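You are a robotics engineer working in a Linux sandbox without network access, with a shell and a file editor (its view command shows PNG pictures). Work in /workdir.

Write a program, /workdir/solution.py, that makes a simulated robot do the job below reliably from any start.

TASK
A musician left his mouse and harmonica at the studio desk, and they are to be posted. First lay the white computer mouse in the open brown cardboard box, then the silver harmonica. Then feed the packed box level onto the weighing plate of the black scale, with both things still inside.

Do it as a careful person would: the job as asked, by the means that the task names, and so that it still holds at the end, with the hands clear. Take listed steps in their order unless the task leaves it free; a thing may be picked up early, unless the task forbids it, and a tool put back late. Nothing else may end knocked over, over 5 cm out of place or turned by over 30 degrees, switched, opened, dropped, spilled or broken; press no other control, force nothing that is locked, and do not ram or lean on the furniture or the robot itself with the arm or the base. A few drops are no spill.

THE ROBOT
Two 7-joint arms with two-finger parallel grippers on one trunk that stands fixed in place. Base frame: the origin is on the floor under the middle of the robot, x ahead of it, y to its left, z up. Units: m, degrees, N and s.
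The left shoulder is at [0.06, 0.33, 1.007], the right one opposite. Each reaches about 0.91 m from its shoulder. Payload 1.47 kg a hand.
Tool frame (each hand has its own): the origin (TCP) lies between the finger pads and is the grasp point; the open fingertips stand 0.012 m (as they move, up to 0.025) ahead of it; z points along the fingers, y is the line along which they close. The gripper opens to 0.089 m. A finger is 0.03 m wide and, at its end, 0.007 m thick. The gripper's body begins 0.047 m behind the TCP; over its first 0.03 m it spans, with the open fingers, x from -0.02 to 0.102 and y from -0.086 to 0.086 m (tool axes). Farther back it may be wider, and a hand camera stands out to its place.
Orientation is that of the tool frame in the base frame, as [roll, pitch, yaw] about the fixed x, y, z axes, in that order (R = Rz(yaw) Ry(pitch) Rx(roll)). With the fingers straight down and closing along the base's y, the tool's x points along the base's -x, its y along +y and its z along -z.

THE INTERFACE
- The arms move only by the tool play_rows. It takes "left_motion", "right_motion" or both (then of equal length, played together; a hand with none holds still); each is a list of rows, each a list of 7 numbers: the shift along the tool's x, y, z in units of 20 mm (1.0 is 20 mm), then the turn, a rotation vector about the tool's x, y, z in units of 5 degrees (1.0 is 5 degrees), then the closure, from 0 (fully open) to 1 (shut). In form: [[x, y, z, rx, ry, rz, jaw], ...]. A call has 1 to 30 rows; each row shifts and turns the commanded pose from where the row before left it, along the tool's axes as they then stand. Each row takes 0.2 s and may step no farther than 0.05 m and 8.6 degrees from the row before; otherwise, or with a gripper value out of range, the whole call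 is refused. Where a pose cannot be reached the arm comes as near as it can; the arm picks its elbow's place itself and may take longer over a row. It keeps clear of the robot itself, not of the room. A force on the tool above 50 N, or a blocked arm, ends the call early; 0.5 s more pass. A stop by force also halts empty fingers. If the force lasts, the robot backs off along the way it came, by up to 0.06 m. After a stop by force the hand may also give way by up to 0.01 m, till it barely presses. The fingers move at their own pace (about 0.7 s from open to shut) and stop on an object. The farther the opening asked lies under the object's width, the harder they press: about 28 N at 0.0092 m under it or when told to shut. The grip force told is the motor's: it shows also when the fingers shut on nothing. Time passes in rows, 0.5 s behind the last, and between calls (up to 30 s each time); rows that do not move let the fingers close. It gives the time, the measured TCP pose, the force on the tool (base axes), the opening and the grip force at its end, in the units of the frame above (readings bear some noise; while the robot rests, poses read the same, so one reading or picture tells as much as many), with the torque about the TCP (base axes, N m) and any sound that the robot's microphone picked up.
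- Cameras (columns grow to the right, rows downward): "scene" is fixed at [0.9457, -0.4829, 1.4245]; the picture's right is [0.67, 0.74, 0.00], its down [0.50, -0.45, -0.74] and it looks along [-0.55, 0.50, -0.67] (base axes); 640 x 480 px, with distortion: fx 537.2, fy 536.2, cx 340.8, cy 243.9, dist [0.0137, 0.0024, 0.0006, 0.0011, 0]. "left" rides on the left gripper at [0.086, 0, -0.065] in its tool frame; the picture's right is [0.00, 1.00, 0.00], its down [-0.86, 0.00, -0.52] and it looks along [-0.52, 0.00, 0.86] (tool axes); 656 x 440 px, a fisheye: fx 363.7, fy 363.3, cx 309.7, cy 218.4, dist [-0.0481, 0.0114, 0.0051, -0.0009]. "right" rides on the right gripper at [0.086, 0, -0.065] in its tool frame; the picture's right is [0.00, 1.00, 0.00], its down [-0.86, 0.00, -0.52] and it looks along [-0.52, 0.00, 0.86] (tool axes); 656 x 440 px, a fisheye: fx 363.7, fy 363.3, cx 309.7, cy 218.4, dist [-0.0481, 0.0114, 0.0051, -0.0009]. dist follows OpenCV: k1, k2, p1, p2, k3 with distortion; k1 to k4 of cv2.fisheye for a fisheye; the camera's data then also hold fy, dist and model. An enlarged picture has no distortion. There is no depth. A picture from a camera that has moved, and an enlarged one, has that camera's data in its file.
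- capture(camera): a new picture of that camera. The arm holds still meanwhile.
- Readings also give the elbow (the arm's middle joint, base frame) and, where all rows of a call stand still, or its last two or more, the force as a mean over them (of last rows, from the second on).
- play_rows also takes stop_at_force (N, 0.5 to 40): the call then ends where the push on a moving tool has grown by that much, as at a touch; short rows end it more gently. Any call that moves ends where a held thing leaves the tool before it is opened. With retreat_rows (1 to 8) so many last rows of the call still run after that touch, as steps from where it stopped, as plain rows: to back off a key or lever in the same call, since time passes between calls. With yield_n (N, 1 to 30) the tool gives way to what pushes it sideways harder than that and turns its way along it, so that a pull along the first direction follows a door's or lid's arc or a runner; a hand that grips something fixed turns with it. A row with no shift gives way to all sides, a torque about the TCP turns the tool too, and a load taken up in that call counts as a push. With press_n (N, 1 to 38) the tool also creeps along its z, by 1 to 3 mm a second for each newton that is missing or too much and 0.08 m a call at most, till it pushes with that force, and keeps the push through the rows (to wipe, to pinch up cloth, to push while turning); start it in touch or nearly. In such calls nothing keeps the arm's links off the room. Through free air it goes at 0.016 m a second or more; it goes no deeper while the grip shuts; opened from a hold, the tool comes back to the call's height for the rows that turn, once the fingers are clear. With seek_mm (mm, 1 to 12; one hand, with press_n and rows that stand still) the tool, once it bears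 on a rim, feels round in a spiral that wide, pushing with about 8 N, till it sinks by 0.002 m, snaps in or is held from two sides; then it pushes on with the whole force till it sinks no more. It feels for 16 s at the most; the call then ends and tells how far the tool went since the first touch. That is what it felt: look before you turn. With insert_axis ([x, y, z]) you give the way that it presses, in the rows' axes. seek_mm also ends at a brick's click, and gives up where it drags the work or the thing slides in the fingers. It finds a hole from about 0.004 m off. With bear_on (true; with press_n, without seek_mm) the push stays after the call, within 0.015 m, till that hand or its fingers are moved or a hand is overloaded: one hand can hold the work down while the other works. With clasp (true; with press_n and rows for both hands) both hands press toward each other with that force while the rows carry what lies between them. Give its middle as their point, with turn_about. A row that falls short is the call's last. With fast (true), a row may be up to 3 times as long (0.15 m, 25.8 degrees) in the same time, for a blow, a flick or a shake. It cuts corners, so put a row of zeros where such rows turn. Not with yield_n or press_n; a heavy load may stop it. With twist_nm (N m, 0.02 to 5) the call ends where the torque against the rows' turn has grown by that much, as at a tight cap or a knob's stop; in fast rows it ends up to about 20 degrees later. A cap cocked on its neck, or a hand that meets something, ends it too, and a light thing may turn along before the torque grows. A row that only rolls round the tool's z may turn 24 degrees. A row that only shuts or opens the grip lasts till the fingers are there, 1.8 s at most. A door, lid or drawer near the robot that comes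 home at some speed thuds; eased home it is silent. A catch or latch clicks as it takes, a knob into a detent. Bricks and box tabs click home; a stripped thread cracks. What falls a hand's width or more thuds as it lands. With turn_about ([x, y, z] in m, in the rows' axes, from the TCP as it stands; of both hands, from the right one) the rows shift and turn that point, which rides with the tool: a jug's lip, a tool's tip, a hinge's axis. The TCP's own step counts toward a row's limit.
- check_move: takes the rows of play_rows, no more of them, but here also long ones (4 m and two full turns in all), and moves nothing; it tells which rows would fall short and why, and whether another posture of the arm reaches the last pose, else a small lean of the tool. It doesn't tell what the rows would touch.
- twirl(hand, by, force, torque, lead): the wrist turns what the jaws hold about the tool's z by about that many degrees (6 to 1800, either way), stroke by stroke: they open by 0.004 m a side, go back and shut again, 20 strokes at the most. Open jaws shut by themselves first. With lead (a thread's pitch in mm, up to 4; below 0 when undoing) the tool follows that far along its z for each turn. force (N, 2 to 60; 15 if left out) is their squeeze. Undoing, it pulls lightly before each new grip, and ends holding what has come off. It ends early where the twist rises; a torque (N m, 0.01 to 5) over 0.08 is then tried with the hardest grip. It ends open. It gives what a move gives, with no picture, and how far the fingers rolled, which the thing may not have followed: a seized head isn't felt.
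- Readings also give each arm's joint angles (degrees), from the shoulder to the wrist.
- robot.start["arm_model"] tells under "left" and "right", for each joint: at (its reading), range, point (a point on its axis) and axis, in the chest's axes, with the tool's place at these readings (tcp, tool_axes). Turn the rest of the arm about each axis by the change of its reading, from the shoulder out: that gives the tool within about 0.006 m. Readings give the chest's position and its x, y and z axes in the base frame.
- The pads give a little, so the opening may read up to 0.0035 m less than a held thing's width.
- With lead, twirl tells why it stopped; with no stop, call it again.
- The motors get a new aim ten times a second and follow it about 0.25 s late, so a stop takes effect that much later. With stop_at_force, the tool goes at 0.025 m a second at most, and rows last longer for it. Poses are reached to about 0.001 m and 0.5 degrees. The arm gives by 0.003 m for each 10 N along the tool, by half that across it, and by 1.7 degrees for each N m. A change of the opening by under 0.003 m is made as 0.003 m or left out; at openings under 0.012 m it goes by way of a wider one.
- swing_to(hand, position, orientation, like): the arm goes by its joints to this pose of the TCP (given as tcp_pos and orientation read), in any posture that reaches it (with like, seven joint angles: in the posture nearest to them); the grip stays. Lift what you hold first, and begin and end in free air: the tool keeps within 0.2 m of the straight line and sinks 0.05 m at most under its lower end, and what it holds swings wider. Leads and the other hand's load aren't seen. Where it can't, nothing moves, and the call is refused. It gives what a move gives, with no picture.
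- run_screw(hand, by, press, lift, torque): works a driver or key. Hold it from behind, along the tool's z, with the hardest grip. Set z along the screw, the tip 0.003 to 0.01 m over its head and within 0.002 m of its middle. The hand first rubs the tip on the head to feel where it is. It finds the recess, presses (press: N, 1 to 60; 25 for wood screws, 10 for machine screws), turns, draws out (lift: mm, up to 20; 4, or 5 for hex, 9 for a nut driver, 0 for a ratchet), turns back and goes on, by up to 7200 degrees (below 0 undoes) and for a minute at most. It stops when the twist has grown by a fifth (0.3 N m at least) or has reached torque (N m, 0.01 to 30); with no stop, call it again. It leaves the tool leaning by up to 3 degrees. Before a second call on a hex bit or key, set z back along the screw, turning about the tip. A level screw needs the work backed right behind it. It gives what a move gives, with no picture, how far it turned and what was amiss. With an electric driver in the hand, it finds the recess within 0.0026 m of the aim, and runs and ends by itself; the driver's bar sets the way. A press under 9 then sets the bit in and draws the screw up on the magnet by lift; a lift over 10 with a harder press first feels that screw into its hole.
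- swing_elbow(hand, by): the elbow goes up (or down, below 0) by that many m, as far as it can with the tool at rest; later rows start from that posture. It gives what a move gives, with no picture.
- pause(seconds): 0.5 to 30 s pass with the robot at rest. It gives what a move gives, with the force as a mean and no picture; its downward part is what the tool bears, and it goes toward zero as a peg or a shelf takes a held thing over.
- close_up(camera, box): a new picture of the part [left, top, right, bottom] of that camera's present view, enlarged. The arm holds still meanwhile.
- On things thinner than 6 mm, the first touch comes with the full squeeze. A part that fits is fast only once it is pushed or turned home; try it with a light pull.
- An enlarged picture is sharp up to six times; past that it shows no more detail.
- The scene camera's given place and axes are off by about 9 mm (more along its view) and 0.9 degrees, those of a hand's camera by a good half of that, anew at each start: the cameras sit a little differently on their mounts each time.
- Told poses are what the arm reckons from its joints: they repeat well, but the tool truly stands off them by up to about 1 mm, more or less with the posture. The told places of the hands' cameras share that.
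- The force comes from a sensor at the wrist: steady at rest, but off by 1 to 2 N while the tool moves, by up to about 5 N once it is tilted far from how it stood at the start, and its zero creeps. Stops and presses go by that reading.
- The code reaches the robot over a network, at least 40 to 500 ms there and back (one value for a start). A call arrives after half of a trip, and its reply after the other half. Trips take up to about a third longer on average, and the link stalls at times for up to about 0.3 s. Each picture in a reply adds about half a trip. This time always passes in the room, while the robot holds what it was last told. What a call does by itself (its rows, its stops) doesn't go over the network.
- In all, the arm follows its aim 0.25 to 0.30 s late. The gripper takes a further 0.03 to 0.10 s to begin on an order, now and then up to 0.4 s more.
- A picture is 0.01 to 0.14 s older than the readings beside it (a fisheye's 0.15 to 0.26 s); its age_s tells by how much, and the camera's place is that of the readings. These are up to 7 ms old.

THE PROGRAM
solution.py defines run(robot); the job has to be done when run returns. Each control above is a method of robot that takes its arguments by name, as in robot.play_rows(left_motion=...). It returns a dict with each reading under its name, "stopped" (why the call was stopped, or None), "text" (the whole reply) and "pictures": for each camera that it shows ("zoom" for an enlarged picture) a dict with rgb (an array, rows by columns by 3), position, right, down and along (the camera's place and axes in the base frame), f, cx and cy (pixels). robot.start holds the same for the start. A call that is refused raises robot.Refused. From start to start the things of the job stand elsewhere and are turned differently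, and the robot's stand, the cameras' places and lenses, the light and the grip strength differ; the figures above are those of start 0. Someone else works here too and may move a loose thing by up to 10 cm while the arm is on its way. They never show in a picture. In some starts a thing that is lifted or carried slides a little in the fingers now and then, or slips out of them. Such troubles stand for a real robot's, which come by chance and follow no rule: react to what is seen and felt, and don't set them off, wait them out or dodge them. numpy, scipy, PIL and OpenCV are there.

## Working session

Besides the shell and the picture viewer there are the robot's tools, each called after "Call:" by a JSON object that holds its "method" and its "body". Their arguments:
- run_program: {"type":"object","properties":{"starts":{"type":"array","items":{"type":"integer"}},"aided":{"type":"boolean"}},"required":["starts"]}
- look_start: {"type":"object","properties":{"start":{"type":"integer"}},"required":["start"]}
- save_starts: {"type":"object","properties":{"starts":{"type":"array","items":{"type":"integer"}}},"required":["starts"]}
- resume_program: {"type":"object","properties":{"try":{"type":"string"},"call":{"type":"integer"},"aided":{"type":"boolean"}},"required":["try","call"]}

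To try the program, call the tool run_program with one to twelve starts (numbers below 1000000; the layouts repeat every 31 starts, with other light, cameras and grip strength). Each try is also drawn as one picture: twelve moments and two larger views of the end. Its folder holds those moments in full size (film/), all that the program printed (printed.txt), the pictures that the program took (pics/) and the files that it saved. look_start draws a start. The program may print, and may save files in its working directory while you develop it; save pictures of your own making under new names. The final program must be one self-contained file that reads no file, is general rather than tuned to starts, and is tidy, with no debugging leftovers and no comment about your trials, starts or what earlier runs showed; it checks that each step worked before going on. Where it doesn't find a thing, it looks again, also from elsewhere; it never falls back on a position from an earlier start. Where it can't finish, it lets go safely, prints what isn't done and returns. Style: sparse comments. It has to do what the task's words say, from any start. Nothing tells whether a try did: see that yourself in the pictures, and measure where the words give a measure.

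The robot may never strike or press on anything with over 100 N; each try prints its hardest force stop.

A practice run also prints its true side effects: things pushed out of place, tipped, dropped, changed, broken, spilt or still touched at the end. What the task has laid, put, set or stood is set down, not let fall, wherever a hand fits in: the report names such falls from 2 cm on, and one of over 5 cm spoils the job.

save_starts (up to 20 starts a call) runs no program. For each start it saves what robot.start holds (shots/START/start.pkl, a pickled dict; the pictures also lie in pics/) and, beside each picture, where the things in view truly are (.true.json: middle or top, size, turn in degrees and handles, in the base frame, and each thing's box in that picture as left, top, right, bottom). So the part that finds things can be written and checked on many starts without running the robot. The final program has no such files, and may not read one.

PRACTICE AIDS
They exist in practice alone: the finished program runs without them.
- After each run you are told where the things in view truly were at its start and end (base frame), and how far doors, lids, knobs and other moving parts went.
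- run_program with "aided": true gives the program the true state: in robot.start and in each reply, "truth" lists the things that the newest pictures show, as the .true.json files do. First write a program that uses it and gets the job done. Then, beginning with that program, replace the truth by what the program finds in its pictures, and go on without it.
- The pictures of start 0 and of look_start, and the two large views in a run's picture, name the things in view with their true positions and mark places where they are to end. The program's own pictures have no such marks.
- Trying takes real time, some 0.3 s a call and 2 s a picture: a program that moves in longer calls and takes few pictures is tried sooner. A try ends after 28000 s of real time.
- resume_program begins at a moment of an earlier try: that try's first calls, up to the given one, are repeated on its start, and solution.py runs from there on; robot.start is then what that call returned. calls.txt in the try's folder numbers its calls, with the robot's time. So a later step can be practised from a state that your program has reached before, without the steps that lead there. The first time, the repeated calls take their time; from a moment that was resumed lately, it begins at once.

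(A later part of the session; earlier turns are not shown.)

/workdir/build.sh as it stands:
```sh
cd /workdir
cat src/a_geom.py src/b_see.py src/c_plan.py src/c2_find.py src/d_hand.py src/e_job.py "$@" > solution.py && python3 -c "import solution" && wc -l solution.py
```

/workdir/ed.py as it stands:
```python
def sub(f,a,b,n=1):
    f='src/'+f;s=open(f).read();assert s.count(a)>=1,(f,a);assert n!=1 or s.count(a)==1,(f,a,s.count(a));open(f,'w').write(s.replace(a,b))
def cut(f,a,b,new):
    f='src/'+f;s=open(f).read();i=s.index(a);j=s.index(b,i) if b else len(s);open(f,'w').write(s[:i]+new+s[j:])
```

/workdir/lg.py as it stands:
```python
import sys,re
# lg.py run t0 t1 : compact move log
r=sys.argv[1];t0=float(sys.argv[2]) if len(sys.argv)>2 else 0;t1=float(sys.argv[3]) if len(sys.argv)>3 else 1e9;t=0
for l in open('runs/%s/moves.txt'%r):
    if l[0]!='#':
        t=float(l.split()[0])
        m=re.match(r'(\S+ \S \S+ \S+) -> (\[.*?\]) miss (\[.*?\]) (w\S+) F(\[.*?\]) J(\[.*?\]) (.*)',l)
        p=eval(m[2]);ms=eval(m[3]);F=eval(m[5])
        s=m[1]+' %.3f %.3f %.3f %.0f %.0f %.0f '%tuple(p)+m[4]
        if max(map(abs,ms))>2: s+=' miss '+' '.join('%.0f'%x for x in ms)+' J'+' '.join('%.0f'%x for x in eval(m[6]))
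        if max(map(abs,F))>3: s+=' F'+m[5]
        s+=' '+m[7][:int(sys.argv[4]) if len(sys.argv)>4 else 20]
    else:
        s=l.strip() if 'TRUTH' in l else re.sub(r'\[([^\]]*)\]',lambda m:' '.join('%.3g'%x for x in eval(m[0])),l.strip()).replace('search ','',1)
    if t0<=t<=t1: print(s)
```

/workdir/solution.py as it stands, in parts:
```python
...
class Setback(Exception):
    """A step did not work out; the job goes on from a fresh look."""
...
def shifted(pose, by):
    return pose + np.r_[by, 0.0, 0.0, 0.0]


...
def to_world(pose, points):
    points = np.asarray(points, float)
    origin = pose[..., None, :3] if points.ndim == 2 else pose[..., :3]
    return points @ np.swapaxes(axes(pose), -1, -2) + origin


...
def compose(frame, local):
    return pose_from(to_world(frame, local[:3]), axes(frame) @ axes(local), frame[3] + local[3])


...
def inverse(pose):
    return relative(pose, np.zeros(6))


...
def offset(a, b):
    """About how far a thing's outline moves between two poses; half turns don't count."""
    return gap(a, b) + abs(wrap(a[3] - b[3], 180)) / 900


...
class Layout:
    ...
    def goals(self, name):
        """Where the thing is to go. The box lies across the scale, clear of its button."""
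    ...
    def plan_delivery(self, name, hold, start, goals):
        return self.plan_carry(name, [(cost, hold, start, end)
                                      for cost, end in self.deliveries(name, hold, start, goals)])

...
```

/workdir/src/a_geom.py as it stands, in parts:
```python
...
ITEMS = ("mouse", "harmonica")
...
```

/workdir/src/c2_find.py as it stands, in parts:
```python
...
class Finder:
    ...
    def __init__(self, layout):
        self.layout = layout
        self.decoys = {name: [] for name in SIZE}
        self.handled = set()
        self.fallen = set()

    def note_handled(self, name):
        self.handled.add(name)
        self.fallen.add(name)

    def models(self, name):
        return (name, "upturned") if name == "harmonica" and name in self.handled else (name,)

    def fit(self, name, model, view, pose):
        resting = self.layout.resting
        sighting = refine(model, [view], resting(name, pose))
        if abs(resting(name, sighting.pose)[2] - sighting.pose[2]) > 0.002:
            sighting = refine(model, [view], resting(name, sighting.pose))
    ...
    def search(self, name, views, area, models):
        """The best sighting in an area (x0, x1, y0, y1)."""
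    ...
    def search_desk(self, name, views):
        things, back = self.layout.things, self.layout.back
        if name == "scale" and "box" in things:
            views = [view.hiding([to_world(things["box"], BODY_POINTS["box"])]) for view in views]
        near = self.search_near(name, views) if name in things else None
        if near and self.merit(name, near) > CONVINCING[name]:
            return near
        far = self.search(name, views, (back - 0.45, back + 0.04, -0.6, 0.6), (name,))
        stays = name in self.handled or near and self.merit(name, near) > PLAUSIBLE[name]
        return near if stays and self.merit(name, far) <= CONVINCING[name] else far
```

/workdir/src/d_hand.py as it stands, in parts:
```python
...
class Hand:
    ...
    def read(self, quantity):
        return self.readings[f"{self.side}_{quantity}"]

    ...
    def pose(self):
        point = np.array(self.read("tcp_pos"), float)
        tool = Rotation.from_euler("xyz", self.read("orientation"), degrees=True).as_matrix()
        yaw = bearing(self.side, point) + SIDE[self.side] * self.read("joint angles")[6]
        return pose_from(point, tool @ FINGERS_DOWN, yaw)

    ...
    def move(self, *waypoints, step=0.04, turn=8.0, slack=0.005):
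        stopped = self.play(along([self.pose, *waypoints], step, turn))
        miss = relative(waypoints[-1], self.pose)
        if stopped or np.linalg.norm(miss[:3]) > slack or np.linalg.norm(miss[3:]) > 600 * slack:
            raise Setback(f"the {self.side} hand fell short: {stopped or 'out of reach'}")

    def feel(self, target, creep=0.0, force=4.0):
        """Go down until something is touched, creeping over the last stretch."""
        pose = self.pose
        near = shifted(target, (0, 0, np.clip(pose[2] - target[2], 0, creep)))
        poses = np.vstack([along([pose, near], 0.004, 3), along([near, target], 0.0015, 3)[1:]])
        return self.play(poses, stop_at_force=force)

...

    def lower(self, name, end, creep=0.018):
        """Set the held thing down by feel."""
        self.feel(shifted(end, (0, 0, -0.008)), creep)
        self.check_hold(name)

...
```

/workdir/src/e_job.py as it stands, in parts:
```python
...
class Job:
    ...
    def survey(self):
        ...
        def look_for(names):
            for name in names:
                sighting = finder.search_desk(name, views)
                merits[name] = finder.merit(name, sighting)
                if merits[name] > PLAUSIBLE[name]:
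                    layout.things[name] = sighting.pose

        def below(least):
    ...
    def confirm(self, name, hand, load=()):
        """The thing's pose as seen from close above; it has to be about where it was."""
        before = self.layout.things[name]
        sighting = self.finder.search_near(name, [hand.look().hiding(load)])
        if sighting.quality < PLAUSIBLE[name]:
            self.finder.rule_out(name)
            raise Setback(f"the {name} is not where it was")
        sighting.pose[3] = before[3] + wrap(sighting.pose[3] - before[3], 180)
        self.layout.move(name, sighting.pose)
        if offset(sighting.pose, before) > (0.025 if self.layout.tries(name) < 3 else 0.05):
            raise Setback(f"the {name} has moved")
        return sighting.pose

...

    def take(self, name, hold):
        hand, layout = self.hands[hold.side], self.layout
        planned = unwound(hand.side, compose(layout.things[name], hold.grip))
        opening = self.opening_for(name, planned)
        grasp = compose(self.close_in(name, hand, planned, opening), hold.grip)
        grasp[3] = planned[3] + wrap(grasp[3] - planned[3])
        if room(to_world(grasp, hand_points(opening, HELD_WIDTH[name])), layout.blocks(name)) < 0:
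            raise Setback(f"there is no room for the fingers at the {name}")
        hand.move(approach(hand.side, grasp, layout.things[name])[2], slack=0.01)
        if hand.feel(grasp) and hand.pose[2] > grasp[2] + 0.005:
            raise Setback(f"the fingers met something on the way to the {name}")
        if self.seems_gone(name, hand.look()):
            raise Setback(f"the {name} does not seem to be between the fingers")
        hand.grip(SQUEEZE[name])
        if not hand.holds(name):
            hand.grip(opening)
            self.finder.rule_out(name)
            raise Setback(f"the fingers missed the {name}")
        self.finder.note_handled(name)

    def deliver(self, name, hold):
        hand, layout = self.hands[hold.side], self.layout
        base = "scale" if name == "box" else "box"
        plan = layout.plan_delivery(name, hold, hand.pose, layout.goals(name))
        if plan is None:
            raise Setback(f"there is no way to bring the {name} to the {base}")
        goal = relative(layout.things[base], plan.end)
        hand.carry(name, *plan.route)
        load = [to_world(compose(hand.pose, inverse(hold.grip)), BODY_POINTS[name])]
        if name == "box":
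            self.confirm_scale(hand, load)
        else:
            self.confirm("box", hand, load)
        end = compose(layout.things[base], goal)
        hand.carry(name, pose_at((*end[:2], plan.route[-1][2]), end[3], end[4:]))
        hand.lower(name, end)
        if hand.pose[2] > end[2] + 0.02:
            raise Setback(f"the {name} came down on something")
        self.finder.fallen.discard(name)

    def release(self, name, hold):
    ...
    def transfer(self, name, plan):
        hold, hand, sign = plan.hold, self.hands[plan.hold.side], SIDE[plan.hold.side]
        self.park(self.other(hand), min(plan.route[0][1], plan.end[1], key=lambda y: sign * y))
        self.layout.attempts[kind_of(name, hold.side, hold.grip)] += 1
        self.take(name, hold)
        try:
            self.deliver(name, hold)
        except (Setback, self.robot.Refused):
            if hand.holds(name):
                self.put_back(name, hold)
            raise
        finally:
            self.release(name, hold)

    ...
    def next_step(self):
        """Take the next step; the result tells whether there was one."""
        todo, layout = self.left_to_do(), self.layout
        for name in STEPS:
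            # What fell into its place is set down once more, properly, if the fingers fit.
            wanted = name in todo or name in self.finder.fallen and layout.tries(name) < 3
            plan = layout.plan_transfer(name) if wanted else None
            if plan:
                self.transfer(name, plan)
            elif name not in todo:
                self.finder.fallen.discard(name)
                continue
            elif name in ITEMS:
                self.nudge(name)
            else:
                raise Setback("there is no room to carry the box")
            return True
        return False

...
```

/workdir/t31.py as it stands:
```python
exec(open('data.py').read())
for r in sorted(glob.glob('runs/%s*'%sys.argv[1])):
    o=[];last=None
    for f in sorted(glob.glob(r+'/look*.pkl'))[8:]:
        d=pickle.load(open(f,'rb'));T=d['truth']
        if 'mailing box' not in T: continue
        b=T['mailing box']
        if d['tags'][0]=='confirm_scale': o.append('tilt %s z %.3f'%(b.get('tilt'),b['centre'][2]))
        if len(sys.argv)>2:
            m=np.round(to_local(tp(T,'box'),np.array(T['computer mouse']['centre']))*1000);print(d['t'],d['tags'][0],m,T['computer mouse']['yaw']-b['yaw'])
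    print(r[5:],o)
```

```bash
cd /workdir && python3 - <<'E'
exec(open('ed.py').read())
sub('c2_find.py','''        far = self.search(name, views, (back - 0.45, back + 0.04, -0.6, 0.6), (name,))
''','''        model = "lone" if name == "harmonica" else name
        far = self.search(name, views, (back - 0.45, back + 0.02, -0.6, 0.6), (model,))
''')
sub('c2_find.py','''        self.fallen = set()

''','''        self.fallen = set()
        self.close_looks = {}

''')
sub('c2_find.py','''        self.fallen.add(name)

''','''        self.fallen.add(name)
        self.close_looks.clear()

    def sharpened(self, name, pose):
        """The pose from an earlier close look, if this one from afar agrees with it."""
        close = self.close_looks.get(name, pose)
        return close if offset(close, pose) < 0.018 and abs(close[2] - pose[2]) < 0.004 else pose

''')
sub('e_job.py','layout.things[name] = sighting.pose\n','layout.things[name] = finder.sharpened(name, sighting.pose)\n')
sub('e_job.py','''        self.layout.move(name, sighting.pose)
        if offset(''','''        self.layout.move(name, sighting.pose)
        self.finder.close_looks[name] = sighting.pose
        if offset(''')
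sub('e_job.py','''    def take(self, name, hold):
''','''    def take(self, name, hold):
        """Grip the thing; the result is the carry that suits the place where it truly lay."""
''')
sub('e_job.py','''            raise Setback(f"there is no room for the fingers at the {name}")
''','''            raise Setback(f"there is no room for the fingers at the {name}")
        plan = layout.plan_delivery(name, hold, grasp, layout.goals(name))
        if plan is None:
            raise Setback(f"there is no room to carry the {name} with this grip")
''')
sub('e_job.py','''        self.finder.note_handled(name)

    def deliver(self, name, hold):
        hand, layout = self.hands[hold.side], self.layout
        base = "scale" if name == "box" else "box"
        plan = layout.plan_delivery(name, hold, hand.pose, layout.goals(name))
        if plan is None:
            raise Setback(f"there is no way to bring the {name} to the {base}")
''','''        self.finder.note_handled(name)
        return plan

    def deliver(self, name, plan):
        hand, layout = self.hands[plan.hold.side], self.layout
        base = "scale" if name == "box" else "box"
''')
sub('e_job.py','load = [to_world(compose(hand.pose, inverse(hold.grip)), BODY','load = [to_world(compose(hand.pose, inverse(plan.hold.grip)), BODY')
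sub('e_job.py','''        hand.lower(name, end)
''','''        hand.lower(name, end)
        if name == "box" and hand.pose[2] > end[2] + 0.005:
            # A box that sags in the fingers lands on one edge; a firmer push lays it flat.
            hand.lower(name, end, force=10.0)
''')
sub('e_job.py','''        self.take(name, hold)
        try:
            self.deliver(name, hold)
''','''        plan = self.take(name, hold)
        try:
            self.deliver(name, plan)
''')
sub('d_hand.py','''    def lower(self, name, end, creep=0.018):
        """Set the held thing down by feel."""
        self.feel(shifted(end, (0, 0, -0.008)), creep)''','''    def lower(self, name, end, creep=0.018, force=4.0):
        """Set the held thing down by feel."""
        self.feel(shifted(end, (0, 0, -0.008)), creep, force)''')
E
sh build.sh src/y_log.py; grep -n "close_looks" solution.py
```

```text
1456 solution.py
883:        self.close_looks = {}
888:        self.close_looks.clear()
892:        close = self.close_looks.get(name, pose)
1218:        self.finder.close_looks[name] = sighting.pose
```

```bash
cd /workdir && python3 - <<'E'
exec(open('ed.py').read())
sub('e_job.py','''        self.finder.close_looks[name] = sighting.pose
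''','''        if name in ITEMS:
            self.finder.close_looks[name] = sighting.pose
''')
E
sh build.sh src/y_log.py
```

```text
1457 solution.py
```

Call:
{"method": "run_program", "body": {"starts": [78,80,82,85,86,87,88,89,90,91,92], "aided": true}}

```text
start 78: the program ran to its end; ended at 239 s after 109 calls; force stops 0; side effects: none; picture: runs/018_start78/film.png
truly, at the start (base frame, m): computer mouse middle [0.565, 0.275, 0.776], turned -78.0 degrees; mailing box top [0.527, 0.05, 0.763], turned 160.0 degrees; harmonica middle [0.762, -0.136, 0.769], turned 46.0 degrees; mailing box middle [0.527, 0.05, 0.78], turned 160.0 degrees; kitchen scale pan top [0.568, -0.25, 0.778], turned -90.0 degrees; kitchen scale middle [0.55, -0.25, 0.769], turned -90.0 degrees; kitchen scale tare button middle [0.464, -0.305, 0.779], slid to -0.0 (shut 0.0, open 0.002); round mouse pad middle [0.587, 0.285, 0.761], turned -90.0 degrees; small video monitor middle [0.717, 0.152, 0.838], turned -92.0 degrees; first red patch lead plug middle [0.71, -0.323, 0.766], turned -1.0 degrees; computer power button middle [0.814, -0.106, 0.844], slid to -0.0 (shut 0.0, open 0.003); computer record button middle [0.814, -0.106, 0.797], slid to -0.0 (shut 0.0, open 0.003); first blue patch lead plug middle [0.78, -0.333, 0.766], turned -1.0 degrees; modeller power button middle [0.814, 0.392, 0.799], slid to -0.0 (shut 0.0, open 0.003)
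truly, at the end (base frame, m): computer mouse middle [0.561, -0.226, 0.794], turned -89.0 degrees; mailing box top [0.564, -0.255, 0.781], turned 90.0 degrees; harmonica middle [0.564, -0.298, 0.79], turned 0.0 degrees; mailing box middle [0.564, -0.255, 0.798], turned 90.0 degrees; kitchen scale pan top [0.568, -0.25, 0.778], turned -90.0 degrees; kitchen scale middle [0.55, -0.25, 0.769], turned -90.0 degrees; kitchen scale tare button middle [0.464, -0.305, 0.779], slid to -0.0 (shut 0.0, open 0.002); small video monitor middle [0.717, 0.152, 0.838], turned -92.0 degrees; round mouse pad middle [0.587, 0.285, 0.761], turned -90.0 degrees; computer power button middle [0.814, -0.106, 0.844], slid to -0.0 (shut 0.0, open 0.003)
truly, parts that move: kitchen scale tare button slides from 0 (shut) to 2 (open) mm: -0 at the start, -0 to -0 on the way, -0 at the end; computer power button slides from 0 (shut) to 3 (open) mm: -0 at the start, -0 to -0 on the way, -0 at the end; computer record button slides from 0 (shut) to 3 (open) mm: -0 at the start, -0 to -0 on the way, -0 at the end; modeller power button slides from 0 (shut) to 3 (open) mm: -0 at the start, -0 to -0 on the way, -0 at the end; modeller level knob turns from 0 (shut) to 270 (open) degrees: 135 at the start, 135 to 135 on the way, 135 at the end; modeller treble knob turns from 0 (shut) to 270 (open) degrees: 135 at the start, 135 to 135 on the way, 135 at the end; modeller bass knob turns from 0 (shut) to 270 (open) degrees: 135 at the start, 135 to 135 on the way, 135 at the end; modeller store button slides from 0 (shut) to 3 (open) mm: -0 at the start, -0 to -0 on the way, -0 at the end
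Looking again: there is no room to carry the harmonica with this grip.
Done.
cpu 37 looks 31

start 80: the program ran to its end; ended at 419 s after 148 calls; force stops 0; side effects: none; picture: runs/018_start80/film.png
truly, at the start (base frame, m): computer mouse middle [0.565, 0.225, 0.776], turned -78.0 degrees; mailing box top [0.509, -0.086, 0.763], turned -12.0 degrees; harmonica middle [0.753, -0.161, 0.769], turned -168.0 degrees; mailing box middle [0.509, -0.086, 0.78], turned -12.0 degrees; kitchen scale pan top [0.568, -0.3, 0.778], turned -90.0 degrees; kitchen scale tare button middle [0.464, -0.355, 0.779], slid to -0.0 (shut 0.0, open 0.002); kitchen scale middle [0.55, -0.3, 0.769], turned -90.0 degrees; round mouse pad middle [0.587, 0.235, 0.761], turned -90.0 degrees; small video monitor middle [0.717, 0.102, 0.838], turned -92.0 degrees
truly, at the end (base frame, m): computer mouse middle [0.563, -0.327, 0.794], turned 89.0 degrees; mailing box top [0.569, -0.299, 0.781], turned 90.0 degrees; harmonica middle [0.569, -0.254, 0.79], turned 1.0 degrees; mailing box middle [0.569, -0.299, 0.798], turned 90.0 degrees; kitchen scale pan top [0.568, -0.3, 0.778], turned -90.0 degrees; round mouse pad middle [0.587, 0.235, 0.761], turned -90.0 degrees; kitchen scale tare button middle [0.464, -0.355, 0.779], slid to -0.0 (shut 0.0, open 0.002); curved screen middle [0.945, 0.457, 1.101], turned -90.0 degrees; computer keyboard middle [0.588, 0.562, 0.765], turned -87.0 degrees; kitchen scale middle [0.55, -0.3, 0.769], turned -90.0 degrees; modeller store button middle [0.814, 0.492, 0.839], slid to -0.0 (shut 0.0, open 0.003); modeller power button middle [0.814, 0.342, 0.799], slid to -0.0 (shut 0.0, open 0.003); modeller level knob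 middle [0.809, 0.381, 0.789], turned to 135.0 degrees (shut 0.0, open 270.0); modeller treble knob middle [0.809, 0.413, 0.789], turned to 135.0 degrees (shut 0.0, open 270.0); small video monitor middle [0.717, 0.102, 0.838], turned -92.0 degrees; modeller bass knob middle [0.809, 0.445, 0.789], turned to 135.0 degrees (shut 0.0, open 270.0)
truly, parts that move: kitchen scale tare button slides from 0 (shut) to 2 (open) mm: -0 at the start, -0 to -0 on the way, -0 at the end; computer power button slides from 0 (shut) to 3 (open) mm: -0 at the start, -0 to -0 on the way, -0 at the end; modeller power button slides from 0 (shut) to 3 (open) mm: -0 at the start, -0 to -0 on the way, -0 at the end; modeller level knob turns from 0 (shut) to 270 (open) degrees: 135 at the start, 135 to 135 on the way, 135 at the end; modeller treble knob turns from 0 (shut) to 270 (open) degrees: 135 at the start, 135 to 135 on the way, 135 at the end; modeller bass knob turns from 0 (shut) to 270 (open) degrees: 135 at the start, 135 to 135 on the way, 135 at the end; modeller store button slides from 0 (shut) to 3 (open) mm: -0 at the start, -0 to -0 on the way, -0 at the end; modeller drive knob turns from 0 (shut) to 270 (open) degrees: 135 at the start, 135 to 135 on the way, 135 at the end
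Looking again: the harmonica slipped out of the fingers.
Looking again: the harmonica has moved.
Done.
cpu 76 looks 41

start 82: the program ran to its end; ended at 213 s after 94 calls; force stops 0; side effects: none; picture: runs/018_start82/film.png
truly, at the start (base frame, m): computer mouse middle [0.515, 0.275, 0.776], turned -78.0 degrees; mailing box top [0.452, 0.013, 0.763], turned 35.0 degrees; harmonica middle [0.712, -0.069, 0.769], turned 144.0 degrees; mailing box middle [0.452, 0.013, 0.78], turned 35.0 degrees; kitchen scale pan top [0.518, -0.25, 0.778], turned -90.0 degrees; kitchen scale tare button middle [0.414, -0.305, 0.779], slid to -0.0 (shut 0.0, open 0.002); kitchen scale middle [0.5, -0.25, 0.769], turned -90.0 degrees; small video monitor middle [0.667, 0.152, 0.838], turned -92.0 degrees; round mouse pad middle [0.537, 0.285, 0.761], turned -90.0 degrees; first red patch lead plug middle [0.66, -0.323, 0.766], turned -1.0 degrees; computer power button middle [0.764, -0.106, 0.844], slid to -0.0 (shut 0.0, open 0.003); first blue patch lead plug middle [0.73, -0.333, 0.766], turned -1.0 degrees; computer record button middle [0.764, -0.106, 0.797], slid to -0.0 (shut 0.0, open 0.003); red patch lead middle [0.68, -0.49, 0.764]
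truly, at the end (base frame, m): computer mouse middle [0.518, -0.221, 0.794], turned -90.0 degrees; mailing box top [0.517, -0.249, 0.781], turned 90.0 degrees; harmonica middle [0.519, -0.293, 0.79], turned -179.0 degrees; mailing box middle [0.517, -0.249, 0.798], turned 90.0 degrees; kitchen scale pan top [0.518, -0.25, 0.778], turned -90.0 degrees; kitchen scale middle [0.5, -0.25, 0.769], turned -90.0 degrees; kitchen scale tare button middle [0.414, -0.305, 0.779], slid to -0.0 (shut 0.0, open 0.002); small video monitor middle [0.667, 0.152, 0.838], turned -92.0 degrees; round mouse pad middle [0.537, 0.285, 0.761], turned -90.0 degrees; computer power button middle [0.764, -0.106, 0.844], slid to -0.0 (shut 0.0, open 0.003); first red patch lead plug middle [0.66, -0.323, 0.766], turned -1.0 degrees
truly, parts that move: kitchen scale tare button slides from 0 (shut) to 2 (open) mm: -0 at the start, -0 to -0 on the way, -0 at the end; computer power button slides from 0 (shut) to 3 (open) mm: -0 at the start, -0 to -0 on the way, -0 at the end; computer record button slides from 0 (shut) to 3 (open) mm: -0 at the start, -0 to -0 on the way, -0 at the end; modeller level knob turns from 0 (shut) to 270 (open) degrees: 135 at the start, 135 to 135 on the way, 135 at the end; modeller treble knob turns from 0 (shut) to 270 (open) degrees: 135 at the start, 135 to 135 on the way, 135 at the end; modeller bass knob turns from 0 (shut) to 270 (open) degrees: 135 at the start, 135 to 135 on the way, 135 at the end; modeller store button slides from 0 (shut) to 3 (open) mm: -0 at the start, -0 to -0 on the way, -0 at the end; modeller drive knob turns from 0 (shut) to 270 (open) degrees: 135 at the start, 135 to 135 on the way, 135 at the end
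Looking again: the harmonica does not seem to be between the fingers.
Done.
cpu 24 looks 29

start 85: the program ran to its end; ended at 224 s after 98 calls; force stops 0; side effects: none; picture: runs/018_start85/film.png
truly, at the start (base frame, m): computer mouse middle [0.615, 0.375, 0.776], turned -78.0 degrees; mailing box top [0.57, 0.088, 0.763], turned 9.0 degrees; harmonica middle [0.838, -0.071, 0.769], turned -73.0 degrees; mailing box middle [0.57, 0.088, 0.78], turned 9.0 degrees; kitchen scale pan top [0.618, -0.15, 0.778], turned -90.0 degrees; kitchen scale tare button middle [0.514, -0.205, 0.779], slid to -0.0 (shut 0.0, open 0.002); kitchen scale middle [0.6, -0.15, 0.769], turned -90.0 degrees; computer keyboard middle [0.638, 0.712, 0.765], turned -87.0 degrees; first red patch lead plug middle [0.76, -0.223, 0.766], turned -1.0 degrees
truly, at the end (base frame, m): computer mouse middle [0.618, -0.181, 0.794], turned -91.0 degrees; mailing box top [0.619, -0.152, 0.781], turned -90.0 degrees; harmonica middle [0.623, -0.104, 0.79], turned -1.0 degrees; mailing box middle [0.619, -0.152, 0.798], turned -90.0 degrees; kitchen scale pan top [0.618, -0.15, 0.778], turned -90.0 degrees; kitchen scale tare button middle [0.514, -0.205, 0.779], slid to -0.0 (shut 0.0, open 0.002); kitchen scale middle [0.6, -0.15, 0.769], turned -90.0 degrees; small video monitor middle [0.767, 0.252, 0.838], turned -92.0 degrees; first red patch lead plug middle [0.76, -0.223, 0.766], turned -1.0 degrees; round mouse pad middle [0.637, 0.385, 0.761], turned -90.0 degrees
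truly, parts that move: kitchen scale tare button slides from 0 (shut) to 2 (open) mm: -0 at the start, -0 to -0 on the way, -0 at the end; modeller power button slides from 0 (shut) to 3 (open) mm: -0 at the start, -0 to -0 on the way, -0 at the end; modeller level knob turns from 0 (shut) to 270 (open) degrees: 135 at the start, 135 to 135 on the way, 135 at the end; modeller treble knob turns from 0 (shut) to 270 (open) degrees: 135 at the start, 135 to 135 on the way, 135 at the end; modeller bass knob turns from 0 (shut) to 270 (open) degrees: 135 at the start, 135 to 135 on the way, 135 at the end; modeller store button slides from 0 (shut) to 3 (open) mm: -0 at the start, -0 to -0 on the way, -0 at the end; modeller drive knob turns from 0 (shut) to 270 (open) degrees: 135 at the start, 135 to 135 on the way, 135 at the end; modeller preset dial turns from 0 (shut) to 160 (open) degrees: 0 at the start, 0 to 0 on the way, 0 at the end
Done.
cpu 28 looks 28

start 86: the program ran to its end; ended at 165 s after 80 calls; force stops 0; side effects: none; picture: runs/018_start86/film.png
truly, at the start (base frame, m): computer mouse middle [0.565, 0.225, 0.776], turned -78.0 degrees; mailing box top [0.55, -0.03, 0.763], turned -90.0 degrees; harmonica middle [0.673, -0.097, 0.769], turned -55.0 degrees; mailing box middle [0.55, -0.03, 0.78], turned -90.0 degrees; kitchen scale pan top [0.568, -0.3, 0.778], turned -90.0 degrees; kitchen scale tare button middle [0.464, -0.355, 0.779], slid to -0.0 (shut 0.0, open 0.002); round mouse pad middle [0.587, 0.235, 0.761], turned -90.0 degrees; kitchen scale middle [0.55, -0.3, 0.769], turned -90.0 degrees; small video monitor middle [0.717, 0.102, 0.838], turned -92.0 degrees
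truly, at the end (base frame, m): computer mouse middle [0.57, -0.275, 0.794], turned -88.0 degrees; mailing box top [0.567, -0.301, 0.781], turned -89.0 degrees; harmonica middle [0.568, -0.346, 0.79], turned 2.0 degrees; mailing box middle [0.567, -0.301, 0.798], turned -89.0 degrees; kitchen scale pan top [0.568, -0.3, 0.778], turned -90.0 degrees; round mouse pad middle [0.587, 0.235, 0.761], turned -90.0 degrees; kitchen scale middle [0.55, -0.3, 0.769], turned -90.0 degrees; small video monitor middle [0.717, 0.102, 0.838], turned -92.0 degrees; kitchen scale tare button middle [0.464, -0.355, 0.779], slid to -0.0 (shut 0.0, open 0.002); computer power button middle [0.814, -0.156, 0.844], slid to -0.0 (shut 0.0, open 0.003)
truly, parts that move: kitchen scale tare button slides from 0 (shut) to 2 (open) mm: -0 at the start, -0 to -0 on the way, -0 at the end; computer power button slides from 0 (shut) to 3 (open) mm: -0 at the start, -0 to -0 on the way, -0 at the end; modeller level knob turns from 0 (shut) to 270 (open) degrees: 135 at the start, 135 to 135 on the way, 135 at the end; modeller treble knob turns from 0 (shut) to 270 (open) degrees: 135 at the start, 135 to 135 on the way, 135 at the end; modeller bass knob turns from 0 (shut) to 270 (open) degrees: 135 at the start, 135 to 135 on the way, 135 at the end; modeller store button slides from 0 (shut) to 3 (open) mm: -0 at the start, -0 to -0 on the way, -0 at the end; modeller drive knob turns from 0 (shut) to 270 (open) degrees: 135 at the start, 135 to 135 on the way, 135 at the end; modeller preset dial turns from 0 (shut) to 160 (open) degrees: 0 at the start, 0 to 0 on the way, 0 at the end
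Done.
cpu 20 looks 25

start 87: the program ran to its end; ended at 208 s after 96 calls; force stops 0; side effects: none; picture: runs/018_start87/film.png
truly, at the start (base frame, m): computer mouse middle [0.515, 0.175, 0.776], turned -78.0 degrees; mailing box top [0.461, -0.05, 0.763], turned -64.0 degrees; harmonica middle [0.688, -0.253, 0.769], turned -112.0 degrees; mailing box middle [0.461, -0.05, 0.78], turned -64.0 degrees; kitchen scale pan top [0.518, -0.35, 0.778], turned -90.0 degrees; kitchen scale tare button middle [0.414, -0.405, 0.779], slid to -0.0 (shut 0.0, open 0.002); kitchen scale middle [0.5, -0.35, 0.769], turned -90.0 degrees; round mouse pad middle [0.537, 0.185, 0.761], turned -90.0 degrees; small video monitor middle [0.667, 0.052, 0.838], turned -92.0 degrees; first red patch lead plug middle [0.66, -0.423, 0.766], turned -1.0 degrees; computer power button middle [0.764, -0.206, 0.844], slid to -0.0 (shut 0.0, open 0.003); modeller power button middle [0.764, 0.292, 0.799], slid to -0.0 (shut 0.0, open 0.003); first blue patch lead plug middle [0.73, -0.433, 0.766], turned -1.0 degrees; computer record button middle [0.764, -0.206, 0.797], slid to -0.0 (shut 0.0, open 0.003); modeller level knob middle [0.759, 0.331, 0.789], turned to 135.0 degrees (shut 0.0, open 270.0)
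truly, at the end (base frame, m): computer mouse middle [0.517, -0.321, 0.794], turned -89.0 degrees; mailing box top [0.511, -0.352, 0.781], turned -90.0 degrees; harmonica middle [0.511, -0.396, 0.79], turned 180.0 degrees; mailing box middle [0.511, -0.352, 0.798], turned -90.0 degrees; kitchen scale pan top [0.518, -0.35, 0.778], turned -90.0 degrees; round mouse pad middle [0.537, 0.185, 0.761], turned -90.0 degrees; kitchen scale middle [0.5, -0.35, 0.769], turned -90.0 degrees; small video monitor middle [0.667, 0.052, 0.838], turned -92.0 degrees; kitchen scale tare button middle [0.414, -0.405, 0.779], slid to -0.0 (shut 0.0, open 0.002); computer power button middle [0.764, -0.206, 0.844], slid to -0.0 (shut 0.0, open 0.003)
truly, parts that move: kitchen scale tare button slides from 0 (shut) to 2 (open) mm: -0 at the start, -0 to -0 on the way, -0 at the end; computer power button slides from 0 (shut) to 3 (open) mm: -0 at the start, -0 to -0 on the way, -0 at the end; modeller power button slides from 0 (shut) to 3 (open) mm: -0 at the start, -0 to -0 on the way, -0 at the end; computer record button slides from 0 (shut) to 3 (open) mm: -0 at the start, -0 to -0 on the way, -0 at the end; modeller level knob turns from 0 (shut) to 270 (open) degrees: 135 at the start, 135 to 135 on the way, 135 at the end; modeller treble knob turns from 0 (shut) to 270 (open) degrees: 135 at the start, 135 to 135 on the way, 135 at the end; modeller bass knob turns from 0 (shut) to 270 (open) degrees: 135 at the start, 135 to 135 on the way, 135 at the end; modeller store button slides from 0 (shut) to 3 (open) mm: -0 at the start, -0 to -0 on the way, -0 at the end
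Looking again: the harmonica does not seem to be between the fingers.
Done.
cpu 24 looks 29

start 88: the program ran to its end; ended at 217 s after 103 calls; force stops 0; side effects: none; picture: runs/018_start88/film.png
truly, at the start (base frame, m): computer mouse middle [0.365, 0.225, 0.776], turned -78.0 degrees; mailing box top [0.323, -0.085, 0.763], turned -10.0 degrees; harmonica middle [0.574, -0.208, 0.769], turned -124.0 degrees; mailing box middle [0.323, -0.085, 0.78], turned -10.0 degrees; kitchen scale pan top [0.368, -0.3, 0.778], turned -90.0 degrees; small video monitor middle [0.517, 0.102, 0.838], turned -92.0 degrees; round mouse pad middle [0.387, 0.235, 0.761], turned -90.0 degrees; pen cup middle [0.75, 0.065, 0.94], turned -90.0 degrees; kitchen scale middle [0.35, -0.3, 0.769], turned -90.0 degrees; computer power button middle [0.614, -0.156, 0.844], slid to -0.0 (shut 0.0, open 0.003); kitchen scale tare button middle [0.264, -0.355, 0.779], slid to -0.0 (shut 0.0, open 0.002); computer record button middle [0.614, -0.156, 0.797], slid to -0.0 (shut 0.0, open 0.003); first red patch lead plug middle [0.51, -0.373, 0.766], turned -1.0 degrees; modeller power button middle [0.614, 0.342, 0.799], slid to -0.0 (shut 0.0, open 0.003); first blue patch lead plug middle [0.58, -0.383, 0.766], turned -1.0 degrees; modeller level knob middle [0.609, 0.381, 0.789], turned to 135.0 degrees (shut 0.0, open 270.0)
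truly, at the end (base frame, m): computer mouse middle [0.368, -0.331, 0.794], turned 89.0 degrees; mailing box top [0.368, -0.3, 0.781], turned 89.0 degrees; harmonica middle [0.37, -0.255, 0.79], turned -2.0 degrees; mailing box middle [0.368, -0.3, 0.798], turned 89.0 degrees; kitchen scale pan top [0.368, -0.3, 0.778], turned -90.0 degrees; kitchen scale middle [0.35, -0.3, 0.769], turned -90.0 degrees; round mouse pad middle [0.387, 0.235, 0.761], turned -90.0 degrees; small video monitor middle [0.517, 0.102, 0.838], turned -92.0 degrees; kitchen scale tare button middle [0.264, -0.355, 0.779], slid to -0.0 (shut 0.0, open 0.002); computer power button middle [0.614, -0.156, 0.844], slid to -0.0 (shut 0.0, open 0.003); computer record button middle [0.614, -0.156, 0.797], slid to -0.0 (shut 0.0, open 0.003)
truly, parts that move: computer power button slides from 0 (shut) to 3 (open) mm: -0 at the start, -0 to -0 on the way, -0 at the end; kitchen scale tare button slides from 0 (shut) to 2 (open) mm: -0 at the start, -0 to -0 on the way, -0 at the end; computer record button slides from 0 (shut) to 3 (open) mm: -0 at the start, -0 to -0 on the way, -0 at the end; modeller power button slides from 0 (shut) to 3 (open) mm: -0 at the start, -0 to -0 on the way, -0 at the end; modeller level knob turns from 0 (shut) to 270 (open) degrees: 135 at the start, 135 to 135 on the way, 135 at the end; modeller treble knob turns from 0 (shut) to 270 (open) degrees: 135 at the start, 135 to 135 on the way, 135 at the end; modeller bass knob turns from 0 (shut) to 270 (open) degrees: 135 at the start, 135 to 135 on the way, 135 at the end; modeller store button slides from 0 (shut) to 3 (open) mm: -0 at the start, -0 to -0 on the way, -0 at the end
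Looking again: the harmonica does not seem to be between the fingers.
Done.
cpu 26 looks 29

start 89: the program ran to its end; ended at 202 s after 97 calls; force stops 0; side effects: none; picture: runs/018_start89/film.png
truly, at the start (base frame, m): computer mouse middle [0.565, 0.225, 0.776], turned -78.0 degrees; mailing box top [0.546, -0.071, 0.763], turned 71.0 degrees; harmonica middle [0.714, -0.13, 0.769], turned 69.0 degrees; mailing box middle [0.546, -0.071, 0.78], turned 71.0 degrees; kitchen scale pan top [0.568, -0.3, 0.778], turned -90.0 degrees; kitchen scale middle [0.55, -0.3, 0.769], turned -90.0 degrees; kitchen scale tare button middle [0.464, -0.355, 0.779], slid to -0.0 (shut 0.0, open 0.002); round mouse pad middle [0.587, 0.235, 0.761], turned -90.0 degrees; small video monitor middle [0.717, 0.102, 0.838], turned -92.0 degrees; first red patch lead plug middle [0.71, -0.373, 0.766], turned -1.0 degrees; computer power button middle [0.814, -0.156, 0.844], slid to -0.0 (shut 0.0, open 0.003); computer record button middle [0.814, -0.156, 0.797], slid to -0.0 (shut 0.0, open 0.003); first blue patch lead plug middle [0.78, -0.383, 0.766], turned -1.0 degrees
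truly, at the end (base frame, m): computer mouse middle [0.567, -0.271, 0.794], turned -92.0 degrees; mailing box top [0.567, -0.3, 0.781], turned 90.0 degrees; harmonica middle [0.564, -0.343, 0.79], turned 180.0 degrees; mailing box middle [0.567, -0.3, 0.798], turned 90.0 degrees; kitchen scale pan top [0.568, -0.3, 0.778], turned -90.0 degrees; round mouse pad middle [0.587, 0.235, 0.761], turned -90.0 degrees; kitchen scale middle [0.55, -0.3, 0.769], turned -90.0 degrees; small video monitor middle [0.717, 0.102, 0.838], turned -92.0 degrees; kitchen scale tare button middle [0.464, -0.355, 0.779], slid to -0.0 (shut 0.0, open 0.002); computer power button middle [0.814, -0.156, 0.844], slid to -0.0 (shut 0.0, open 0.003)
truly, parts that move: kitchen scale tare button slides from 0 (shut) to 2 (open) mm: -0 at the start, -0 to -0 on the way, -0 at the end; computer power button slides from 0 (shut) to 3 (open) mm: -0 at the start, -0 to -0 on the way, -0 at the end; computer record button slides from 0 (shut) to 3 (open) mm: -0 at the start, -0 to -0 on the way, -0 at the end; modeller power button slides from 0 (shut) to 3 (open) mm: -0 at the start, -0 to -0 on the way, -0 at the end; modeller level knob turns from 0 (shut) to 270 (open) degrees: 135 at the start, 135 to 135 on the way, 135 at the end; modeller treble knob turns from 0 (shut) to 270 (open) degrees: 135 at the start, 135 to 135 on the way, 135 at the end; modeller bass knob turns from 0 (shut) to 270 (open) degrees: 135 at the start, 135 to 135 on the way, 135 at the end; modeller store button slides from 0 (shut) to 3 (open) mm: -0 at the start, -0 to -0 on the way, -0 at the end
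Looking again: the mouse slipped out of the fingers.
Done.
cpu 26 looks 29

start 90: the program ran to its end; ended at 269 s after 101 calls; force stops 0; side effects: none; picture: runs/018_start90/film.png
truly, at the start (base frame, m): computer mouse middle [0.565, 0.225, 0.776], turned -78.0 degrees; mailing box top [0.497, -0.026, 0.763], turned 80.0 degrees; harmonica middle [0.767, -0.103, 0.769], turned -143.0 degrees; mailing box middle [0.497, -0.026, 0.78], turned 80.0 degrees; kitchen scale pan top [0.568, -0.3, 0.778], turned -90.0 degrees; kitchen scale tare button middle [0.464, -0.355, 0.779], slid to -0.0 (shut 0.0, open 0.002); kitchen scale middle [0.55, -0.3, 0.769], turned -90.0 degrees; round mouse pad middle [0.587, 0.235, 0.761], turned -90.0 degrees; small video monitor middle [0.717, 0.102, 0.838], turned -92.0 degrees; first red patch lead plug middle [0.71, -0.373, 0.766], turned -1.0 degrees; computer power button middle [0.814, -0.156, 0.844], slid to -0.0 (shut 0.0, open 0.003); first blue patch lead plug middle [0.78, -0.383, 0.766], turned -1.0 degrees; computer record button middle [0.814, -0.156, 0.797], slid to -0.0 (shut 0.0, open 0.003); red patch lead middle [0.73, -0.54, 0.764]
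truly, at the end (base frame, m): computer mouse middle [0.573, -0.274, 0.794], turned -91.0 degrees; mailing box top [0.565, -0.299, 0.781], turned 90.0 degrees; harmonica middle [0.568, -0.346, 0.79], turned -1.0 degrees; mailing box middle [0.565, -0.299, 0.798], turned 90.0 degrees; kitchen scale pan top [0.568, -0.3, 0.778], turned -90.0 degrees; kitchen scale middle [0.55, -0.3, 0.769], turned -90.0 degrees; round mouse pad middle [0.587, 0.235, 0.761], turned -90.0 degrees; kitchen scale tare button middle [0.464, -0.355, 0.779], slid to -0.0 (shut 0.0, open 0.002); small video monitor middle [0.717, 0.102, 0.838], turned -92.0 degrees; computer power button middle [0.814, -0.156, 0.844], slid to -0.0 (shut 0.0, open 0.003)
truly, parts that move: kitchen scale tare button slides from 0 (shut) to 2 (open) mm: -0 at the start, -0 to -0 on the way, -0 at the end; computer power button slides from 0 (shut) to 3 (open) mm: -0 at the start, -0 to -0 on the way, -0 at the end; computer record button slides from 0 (shut) to 3 (open) mm: -0 at the start, -0 to -0 on the way, -0 at the end; modeller power button slides from 0 (shut) to 3 (open) mm: -0 at the start, -0 to -0 on the way, -0 at the end; modeller level knob turns from 0 (shut) to 270 (open) degrees: 135 at the start, 135 to 135 on the way, 135 at the end; modeller treble knob turns from 0 (shut) to 270 (open) degrees: 135 at the start, 135 to 135 on the way, 135 at the end; modeller bass knob turns from 0 (shut) to 270 (open) degrees: 135 at the start, 135 to 135 on the way, 135 at the end; modeller store button slides from 0 (shut) to 3 (open) mm: -0 at the start, -0 to -0 on the way, -0 at the end
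Done.
cpu 34 looks 28

start 91: the program ran to its end; ended at 219 s after 97 calls; force stops 0; side effects: none; picture: runs/018_start91/film.png
truly, at the start (base frame, m): computer mouse middle [0.515, 0.175, 0.776], turned -78.0 degrees; mailing box top [0.511, -0.146, 0.763], turned -97.0 degrees; harmonica middle [0.705, -0.129, 0.769], turned 41.0 degrees; mailing box middle [0.511, -0.146, 0.78], turned -97.0 degrees; kitchen scale pan top [0.518, -0.35, 0.778], turned -90.0 degrees; kitchen scale middle [0.5, -0.35, 0.769], turned -90.0 degrees; kitchen scale tare button middle [0.414, -0.405, 0.779], slid to -0.0 (shut 0.0, open 0.002); small video monitor middle [0.667, 0.052, 0.838], turned -92.0 degrees; round mouse pad middle [0.537, 0.185, 0.761], turned -90.0 degrees; computer power button middle [0.764, -0.206, 0.844], slid to -0.0 (shut 0.0, open 0.003)
truly, at the end (base frame, m): computer mouse middle [0.519, -0.322, 0.794], turned -91.0 degrees; mailing box top [0.52, -0.35, 0.781], turned -89.0 degrees; harmonica middle [0.523, -0.39, 0.79], turned -178.0 degrees; mailing box middle [0.52, -0.35, 0.798], turned -89.0 degrees; kitchen scale pan top [0.518, -0.35, 0.778], turned -90.0 degrees; round mouse pad middle [0.537, 0.185, 0.761], turned -90.0 degrees; kitchen scale middle [0.5, -0.35, 0.769], turned -90.0 degrees; small video monitor middle [0.667, 0.052, 0.838], turned -92.0 degrees; kitchen scale tare button middle [0.414, -0.405, 0.779], slid to -0.0 (shut 0.0, open 0.002); computer power button middle [0.764, -0.206, 0.844], slid to -0.0 (shut 0.0, open 0.003)
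truly, parts that move: kitchen scale tare button slides from 0 (shut) to 2 (open) mm: -0 at the start, -0 to -0 on the way, -0 at the end; computer power button slides from 0 (shut) to 3 (open) mm: -0 at the start, -0 to -0 on the way, -0 at the end; modeller power button slides from 0 (shut) to 3 (open) mm: -0 at the start, -0 to -0 on the way, -0 at the end; modeller level knob turns from 0 (shut) to 270 (open) degrees: 135 at the start, 135 to 135 on the way, 135 at the end; modeller treble knob turns from 0 (shut) to 270 (open) degrees: 135 at the start, 135 to 135 on the way, 135 at the end; modeller bass knob turns from 0 (shut) to 270 (open) degrees: 135 at the start, 135 to 135 on the way, 135 at the end; modeller store button slides from 0 (shut) to 3 (open) mm: -0 at the start, -0 to -0 on the way, -0 at the end; modeller drive knob turns from 0 (shut) to 270 (open) degrees: 135 at the start, 135 to 135 on the way, 135 at the end
Looking again: the harmonica does not seem to be between the fingers.
Done.
cpu 26 looks 29

start 92: the program ran to its end; ended at 157 s after 81 calls; force stops 0; side effects: none; picture: runs/018_start92/film.png
truly, at the start (base frame, m): computer mouse middle [0.565, 0.225, 0.776], turned -78.0 degrees; mailing box top [0.521, -0.003, 0.763], turned 87.0 degrees; harmonica middle [0.728, -0.152, 0.769], turned 6.0 degrees; mailing box middle [0.521, -0.003, 0.78], turned 87.0 degrees; kitchen scale pan top [0.568, -0.3, 0.778], turned -90.0 degrees; kitchen scale middle [0.55, -0.3, 0.769], turned -90.0 degrees; kitchen scale tare button middle [0.464, -0.355, 0.779], slid to -0.0 (shut 0.0, open 0.002); round mouse pad middle [0.587, 0.235, 0.761], turned -90.0 degrees; small video monitor middle [0.717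, 0.102, 0.838], turned -92.0 degrees; first red patch lead plug middle [0.71, -0.373, 0.766], turned -1.0 degrees; computer power button middle [0.814, -0.156, 0.844], slid to -0.0 (shut 0.0, open 0.003); computer record button middle [0.814, -0.156, 0.797], slid to -0.0 (shut 0.0, open 0.003); first blue patch lead plug middle [0.78, -0.383, 0.766], turned -1.0 degrees
truly, at the end (base frame, m): computer mouse middle [0.568, -0.271, 0.794], turned -89.0 degrees; mailing box top [0.567, -0.3, 0.781], turned 91.0 degrees; harmonica middle [0.57, -0.345, 0.79], turned 2.0 degrees; mailing box middle [0.567, -0.3, 0.798], turned 91.0 degrees; kitchen scale pan top [0.568, -0.3, 0.778], turned -90.0 degrees; round mouse pad middle [0.587, 0.235, 0.761], turned -90.0 degrees; kitchen scale middle [0.55, -0.3, 0.769], turned -90.0 degrees; small video monitor middle [0.717, 0.102, 0.838], turned -92.0 degrees; kitchen scale tare button middle [0.464, -0.355, 0.779], slid to -0.0 (shut 0.0, open 0.002); computer power button middle [0.814, -0.156, 0.844], slid to -0.0 (shut 0.0, open 0.003)
truly, parts that move: kitchen scale tare button slides from 0 (shut) to 2 (open) mm: -0 at the start, -0 to -0 on the way, -0 at the end; computer power button slides from 0 (shut) to 3 (open) mm: -0 at the start, -0 to -0 on the way, -0 at the end; computer record button slides from 0 (shut) to 3 (open) mm: -0 at the start, -0 to -0 on the way, -0 at the end; modeller level knob turns from 0 (shut) to 270 (open) degrees: 135 at the start, 135 to 135 on the way, 135 at the end; modeller treble knob turns from 0 (shut) to 270 (open) degrees: 135 at the start, 135 to 135 on the way, 135 at the end; modeller bass knob turns from 0 (shut) to 270 (open) degrees: 135 at the start, 135 to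 135 on the way, 135 at the end; modeller store button slides from 0 (shut) to 3 (open) mm: -0 at the start, -0 to -0 on the way, -0 at the end; modeller drive knob turns from 0 (shut) to 270 (open) degrees: 135 at the start, 135 to 135 on the way, 135 at the end
Done.
cpu 21 looks 25
```

```bash
cd /workdir && python3 t31.py 018 | tr '\n' ' '; echo; python3 lg.py 018_start82 165 200 | grep -e lower -e release | cut -c1-100; python3 lg.py 018_start80 0 420 | grep -e '# harm' -e '# mouse' -e carry -e 'take n1 '| cut -c1-105 | awk '{k=$2 $6 $7 $8; if(k!=p) print; p=k}' | head -40
```

```text
018_start78 ['tilt 0 z 0.820'] 018_start80 ['tilt 1 z 0.813'] 018_start82 ['tilt 4 z 0.816'] 018_start85 ['tilt 0 z 0.820'] 018_start86 ['tilt 1 z 0.818'] 018_start87 ['tilt 0 z 0.821'] 018_start88 ['tilt 1 z 0.821'] 018_start89 ['tilt 1 z 0.818'] 018_start90 ['tilt 0 z 0.818'] 018_start91 ['tilt 1 z 0.822'] 018_start92 ['tilt 1 z 0.818'] 
189.4 r lower n16 0.590 -0.271 0.818 90 0 0 w0.0028 miss 0 0 15 -0 0 0 J12 23 -6 113 4 44 -87 stoppe
192.1 r lower n11 0.590 -0.272 0.814 90 0 -0 w0.0028 miss 0 -0 10 -0 0 -0 J12 24 -6 113 4 43 -87 sto
193.5 r release n1 0.590 -0.272 0.814 90 0 -0 w0.0240 
# mouse look_for look 9 0.563 0.224 0.76 9.91 0 0 q0.91 seen1.00 ERR -2 -1 -3 -2
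# harmonica look_for look 9 0.752 -0.162 0.76 11.8 0 0 q0.91 seen1.00 ERR -1 -1 0 -0
# mouse confirm look 10 0.561 0.225 0.76 10.5 0 0 q0.92 seen1.00 ERR -4 0 -3 -1
39.4 l take n1 0.562 0.227 0.839 10 -0 -0 w0.0780 
45.0 l take n1 0.560 0.224 0.788 11 -0 -0 w0.0585 
51.0 l carry n25 0.482 -0.080 0.839 78 0 0 w0.0585 
52.9 l carry n1 0.476 -0.081 0.841 78 -0 0 w0.0585 
# mouse search_desk look 14 0.481 -0.074 0.763 79.5 0 0 q0.99 seen1.00 ERR 1 2 0 0
# harmonica search_desk look 14 0.752 -0.161 0.76 10.4 0 0 q0.87 seen1.00 ERR -1 0 0 -2
# harmonica confirm look 15 0.752 -0.163 0.76 12.3 0 0 q0.87 seen1.00 ERR -1 -2 0 0
93.2 r take n1 0.724 -0.169 0.844 12 5 -23 w0.0425 
99.6 r take n1 0.722 -0.169 0.792 12 5 -23 w0.0253 
101.9 r carry n22 0.692 -0.162 0.847 34 12 -17 w0.0085 miss 147 -38 1 -43 -12 -12 J10 31 4 102 11 28 -30 
# mouse search_desk look 18 0.482 -0.074 0.763 78.6 0 0 q0.99 seen1.00 ERR 2 2 0 -0
# harmonica search_desk look 18 0.723 -0.179 0.76 79.3 0 0 q0.51 seen1.00 ERR -4 0 0 -2
# harmonica look_for look 18 0.794 -0.58 0.76 45.6 0 0 q0.63 seen1.00 ERR 67 -401 0 -35
# harmonica search_desk look 19 0.723 -0.179 0.76 79.3 0 0 q0.51 seen1.00 ERR -4 0 0 -2
# harmonica look_for look 19 0.794 -0.58 0.76 45.6 0 0 q0.63 seen1.00 ERR 67 -401 0 -35
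# harmonica search_desk look 20 0.723 -0.179 0.76 79.3 0 0 q0.51 seen1.00 ERR -4 0 0 -2
# harmonica look_for look 20 0.794 -0.58 0.76 45.6 0 0 q0.63 seen1.00 ERR 67 -401 0 -35
# harmonica search_desk look 21 0.718 -0.172 0.76 59.8 0 0 q0.77 seen1.00 ERR -9 7 0 -21
# harmonica look_for look 21 0.794 -0.58 0.76 45.6 0 0 q0.63 seen1.00 ERR 67 -401 0 -35
# harmonica search_desk look 22 0.718 -0.172 0.76 59.8 0 0 q0.77 seen1.00 ERR -9 7 0 -21
# harmonica look_for look 22 0.794 -0.58 0.76 45.6 0 0 q0.63 seen1.00 ERR 67 -401 0 -35
# harmonica confirm look 23 0.723 -0.179 0.76 80.6 0 0 q0.75 seen1.00 ERR -4 0 0 -0
# mouse search_desk look 25 0.481 -0.075 0.763 78.9 0 0 q0.99 seen1.00 ERR 1 1 0 -0
# harmonica search_desk look 25 0.723 -0.18 0.76 79.8 0 0 q0.53 seen1.00 ERR -4 -1 0 -1
# harmonica look_for look 25 0.722 -0.18 0.76 84 0 0 q0.61 seen1.00 ERR -5 -1 0 3
# harmonica search_desk look 26 0.716 -0.171 0.76 84.2 0 0 q0.79 seen1.00 ERR -11 8 0 3
# harmonica confirm look 27 0.725 -0.18 0.76 80.9 0 0 q0.76 seen1.00 ERR -2 -1 0 -0
264.9 r take n1 0.725 -0.180 0.790 81 -0 0 w0.0253 
268.3 r carry n13 0.551 -0.096 0.842 78 0 0 w0.0248 
270.2 r carry n1 0.551 -0.095 0.842 78 0 -0 w0.0248 
# mouse search_desk look 31 0.481 -0.074 0.763 79.6 0 0 q0.99 seen1.00 ERR 1 2 0 1
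# harmonica search_desk look 31 0.55 -0.093 0.763 77.9 0 0 q0.82 seen1.00 ERR -2 1 0 -1
312.2 r take n1 0.598 -0.102 0.793 -102 0 0 w0.0027 
318.0 r carry n25 0.566 -0.204 0.834 -1 -0 0 w0.0027 
328.4 r carry n1 0.568 -0.204 0.834 -0 0 -0 w0.0027 
# mouse search_desk look 36 0.564 -0.327 0.781 -181 0 0 q0.99 seen1.00 ERR 1 0 0 -0
# harmonica search_desk look 36 0.566 -0.252 0.781 -181 0 0 q0.69 seen1.00 ERR -3 2 0 -2
```

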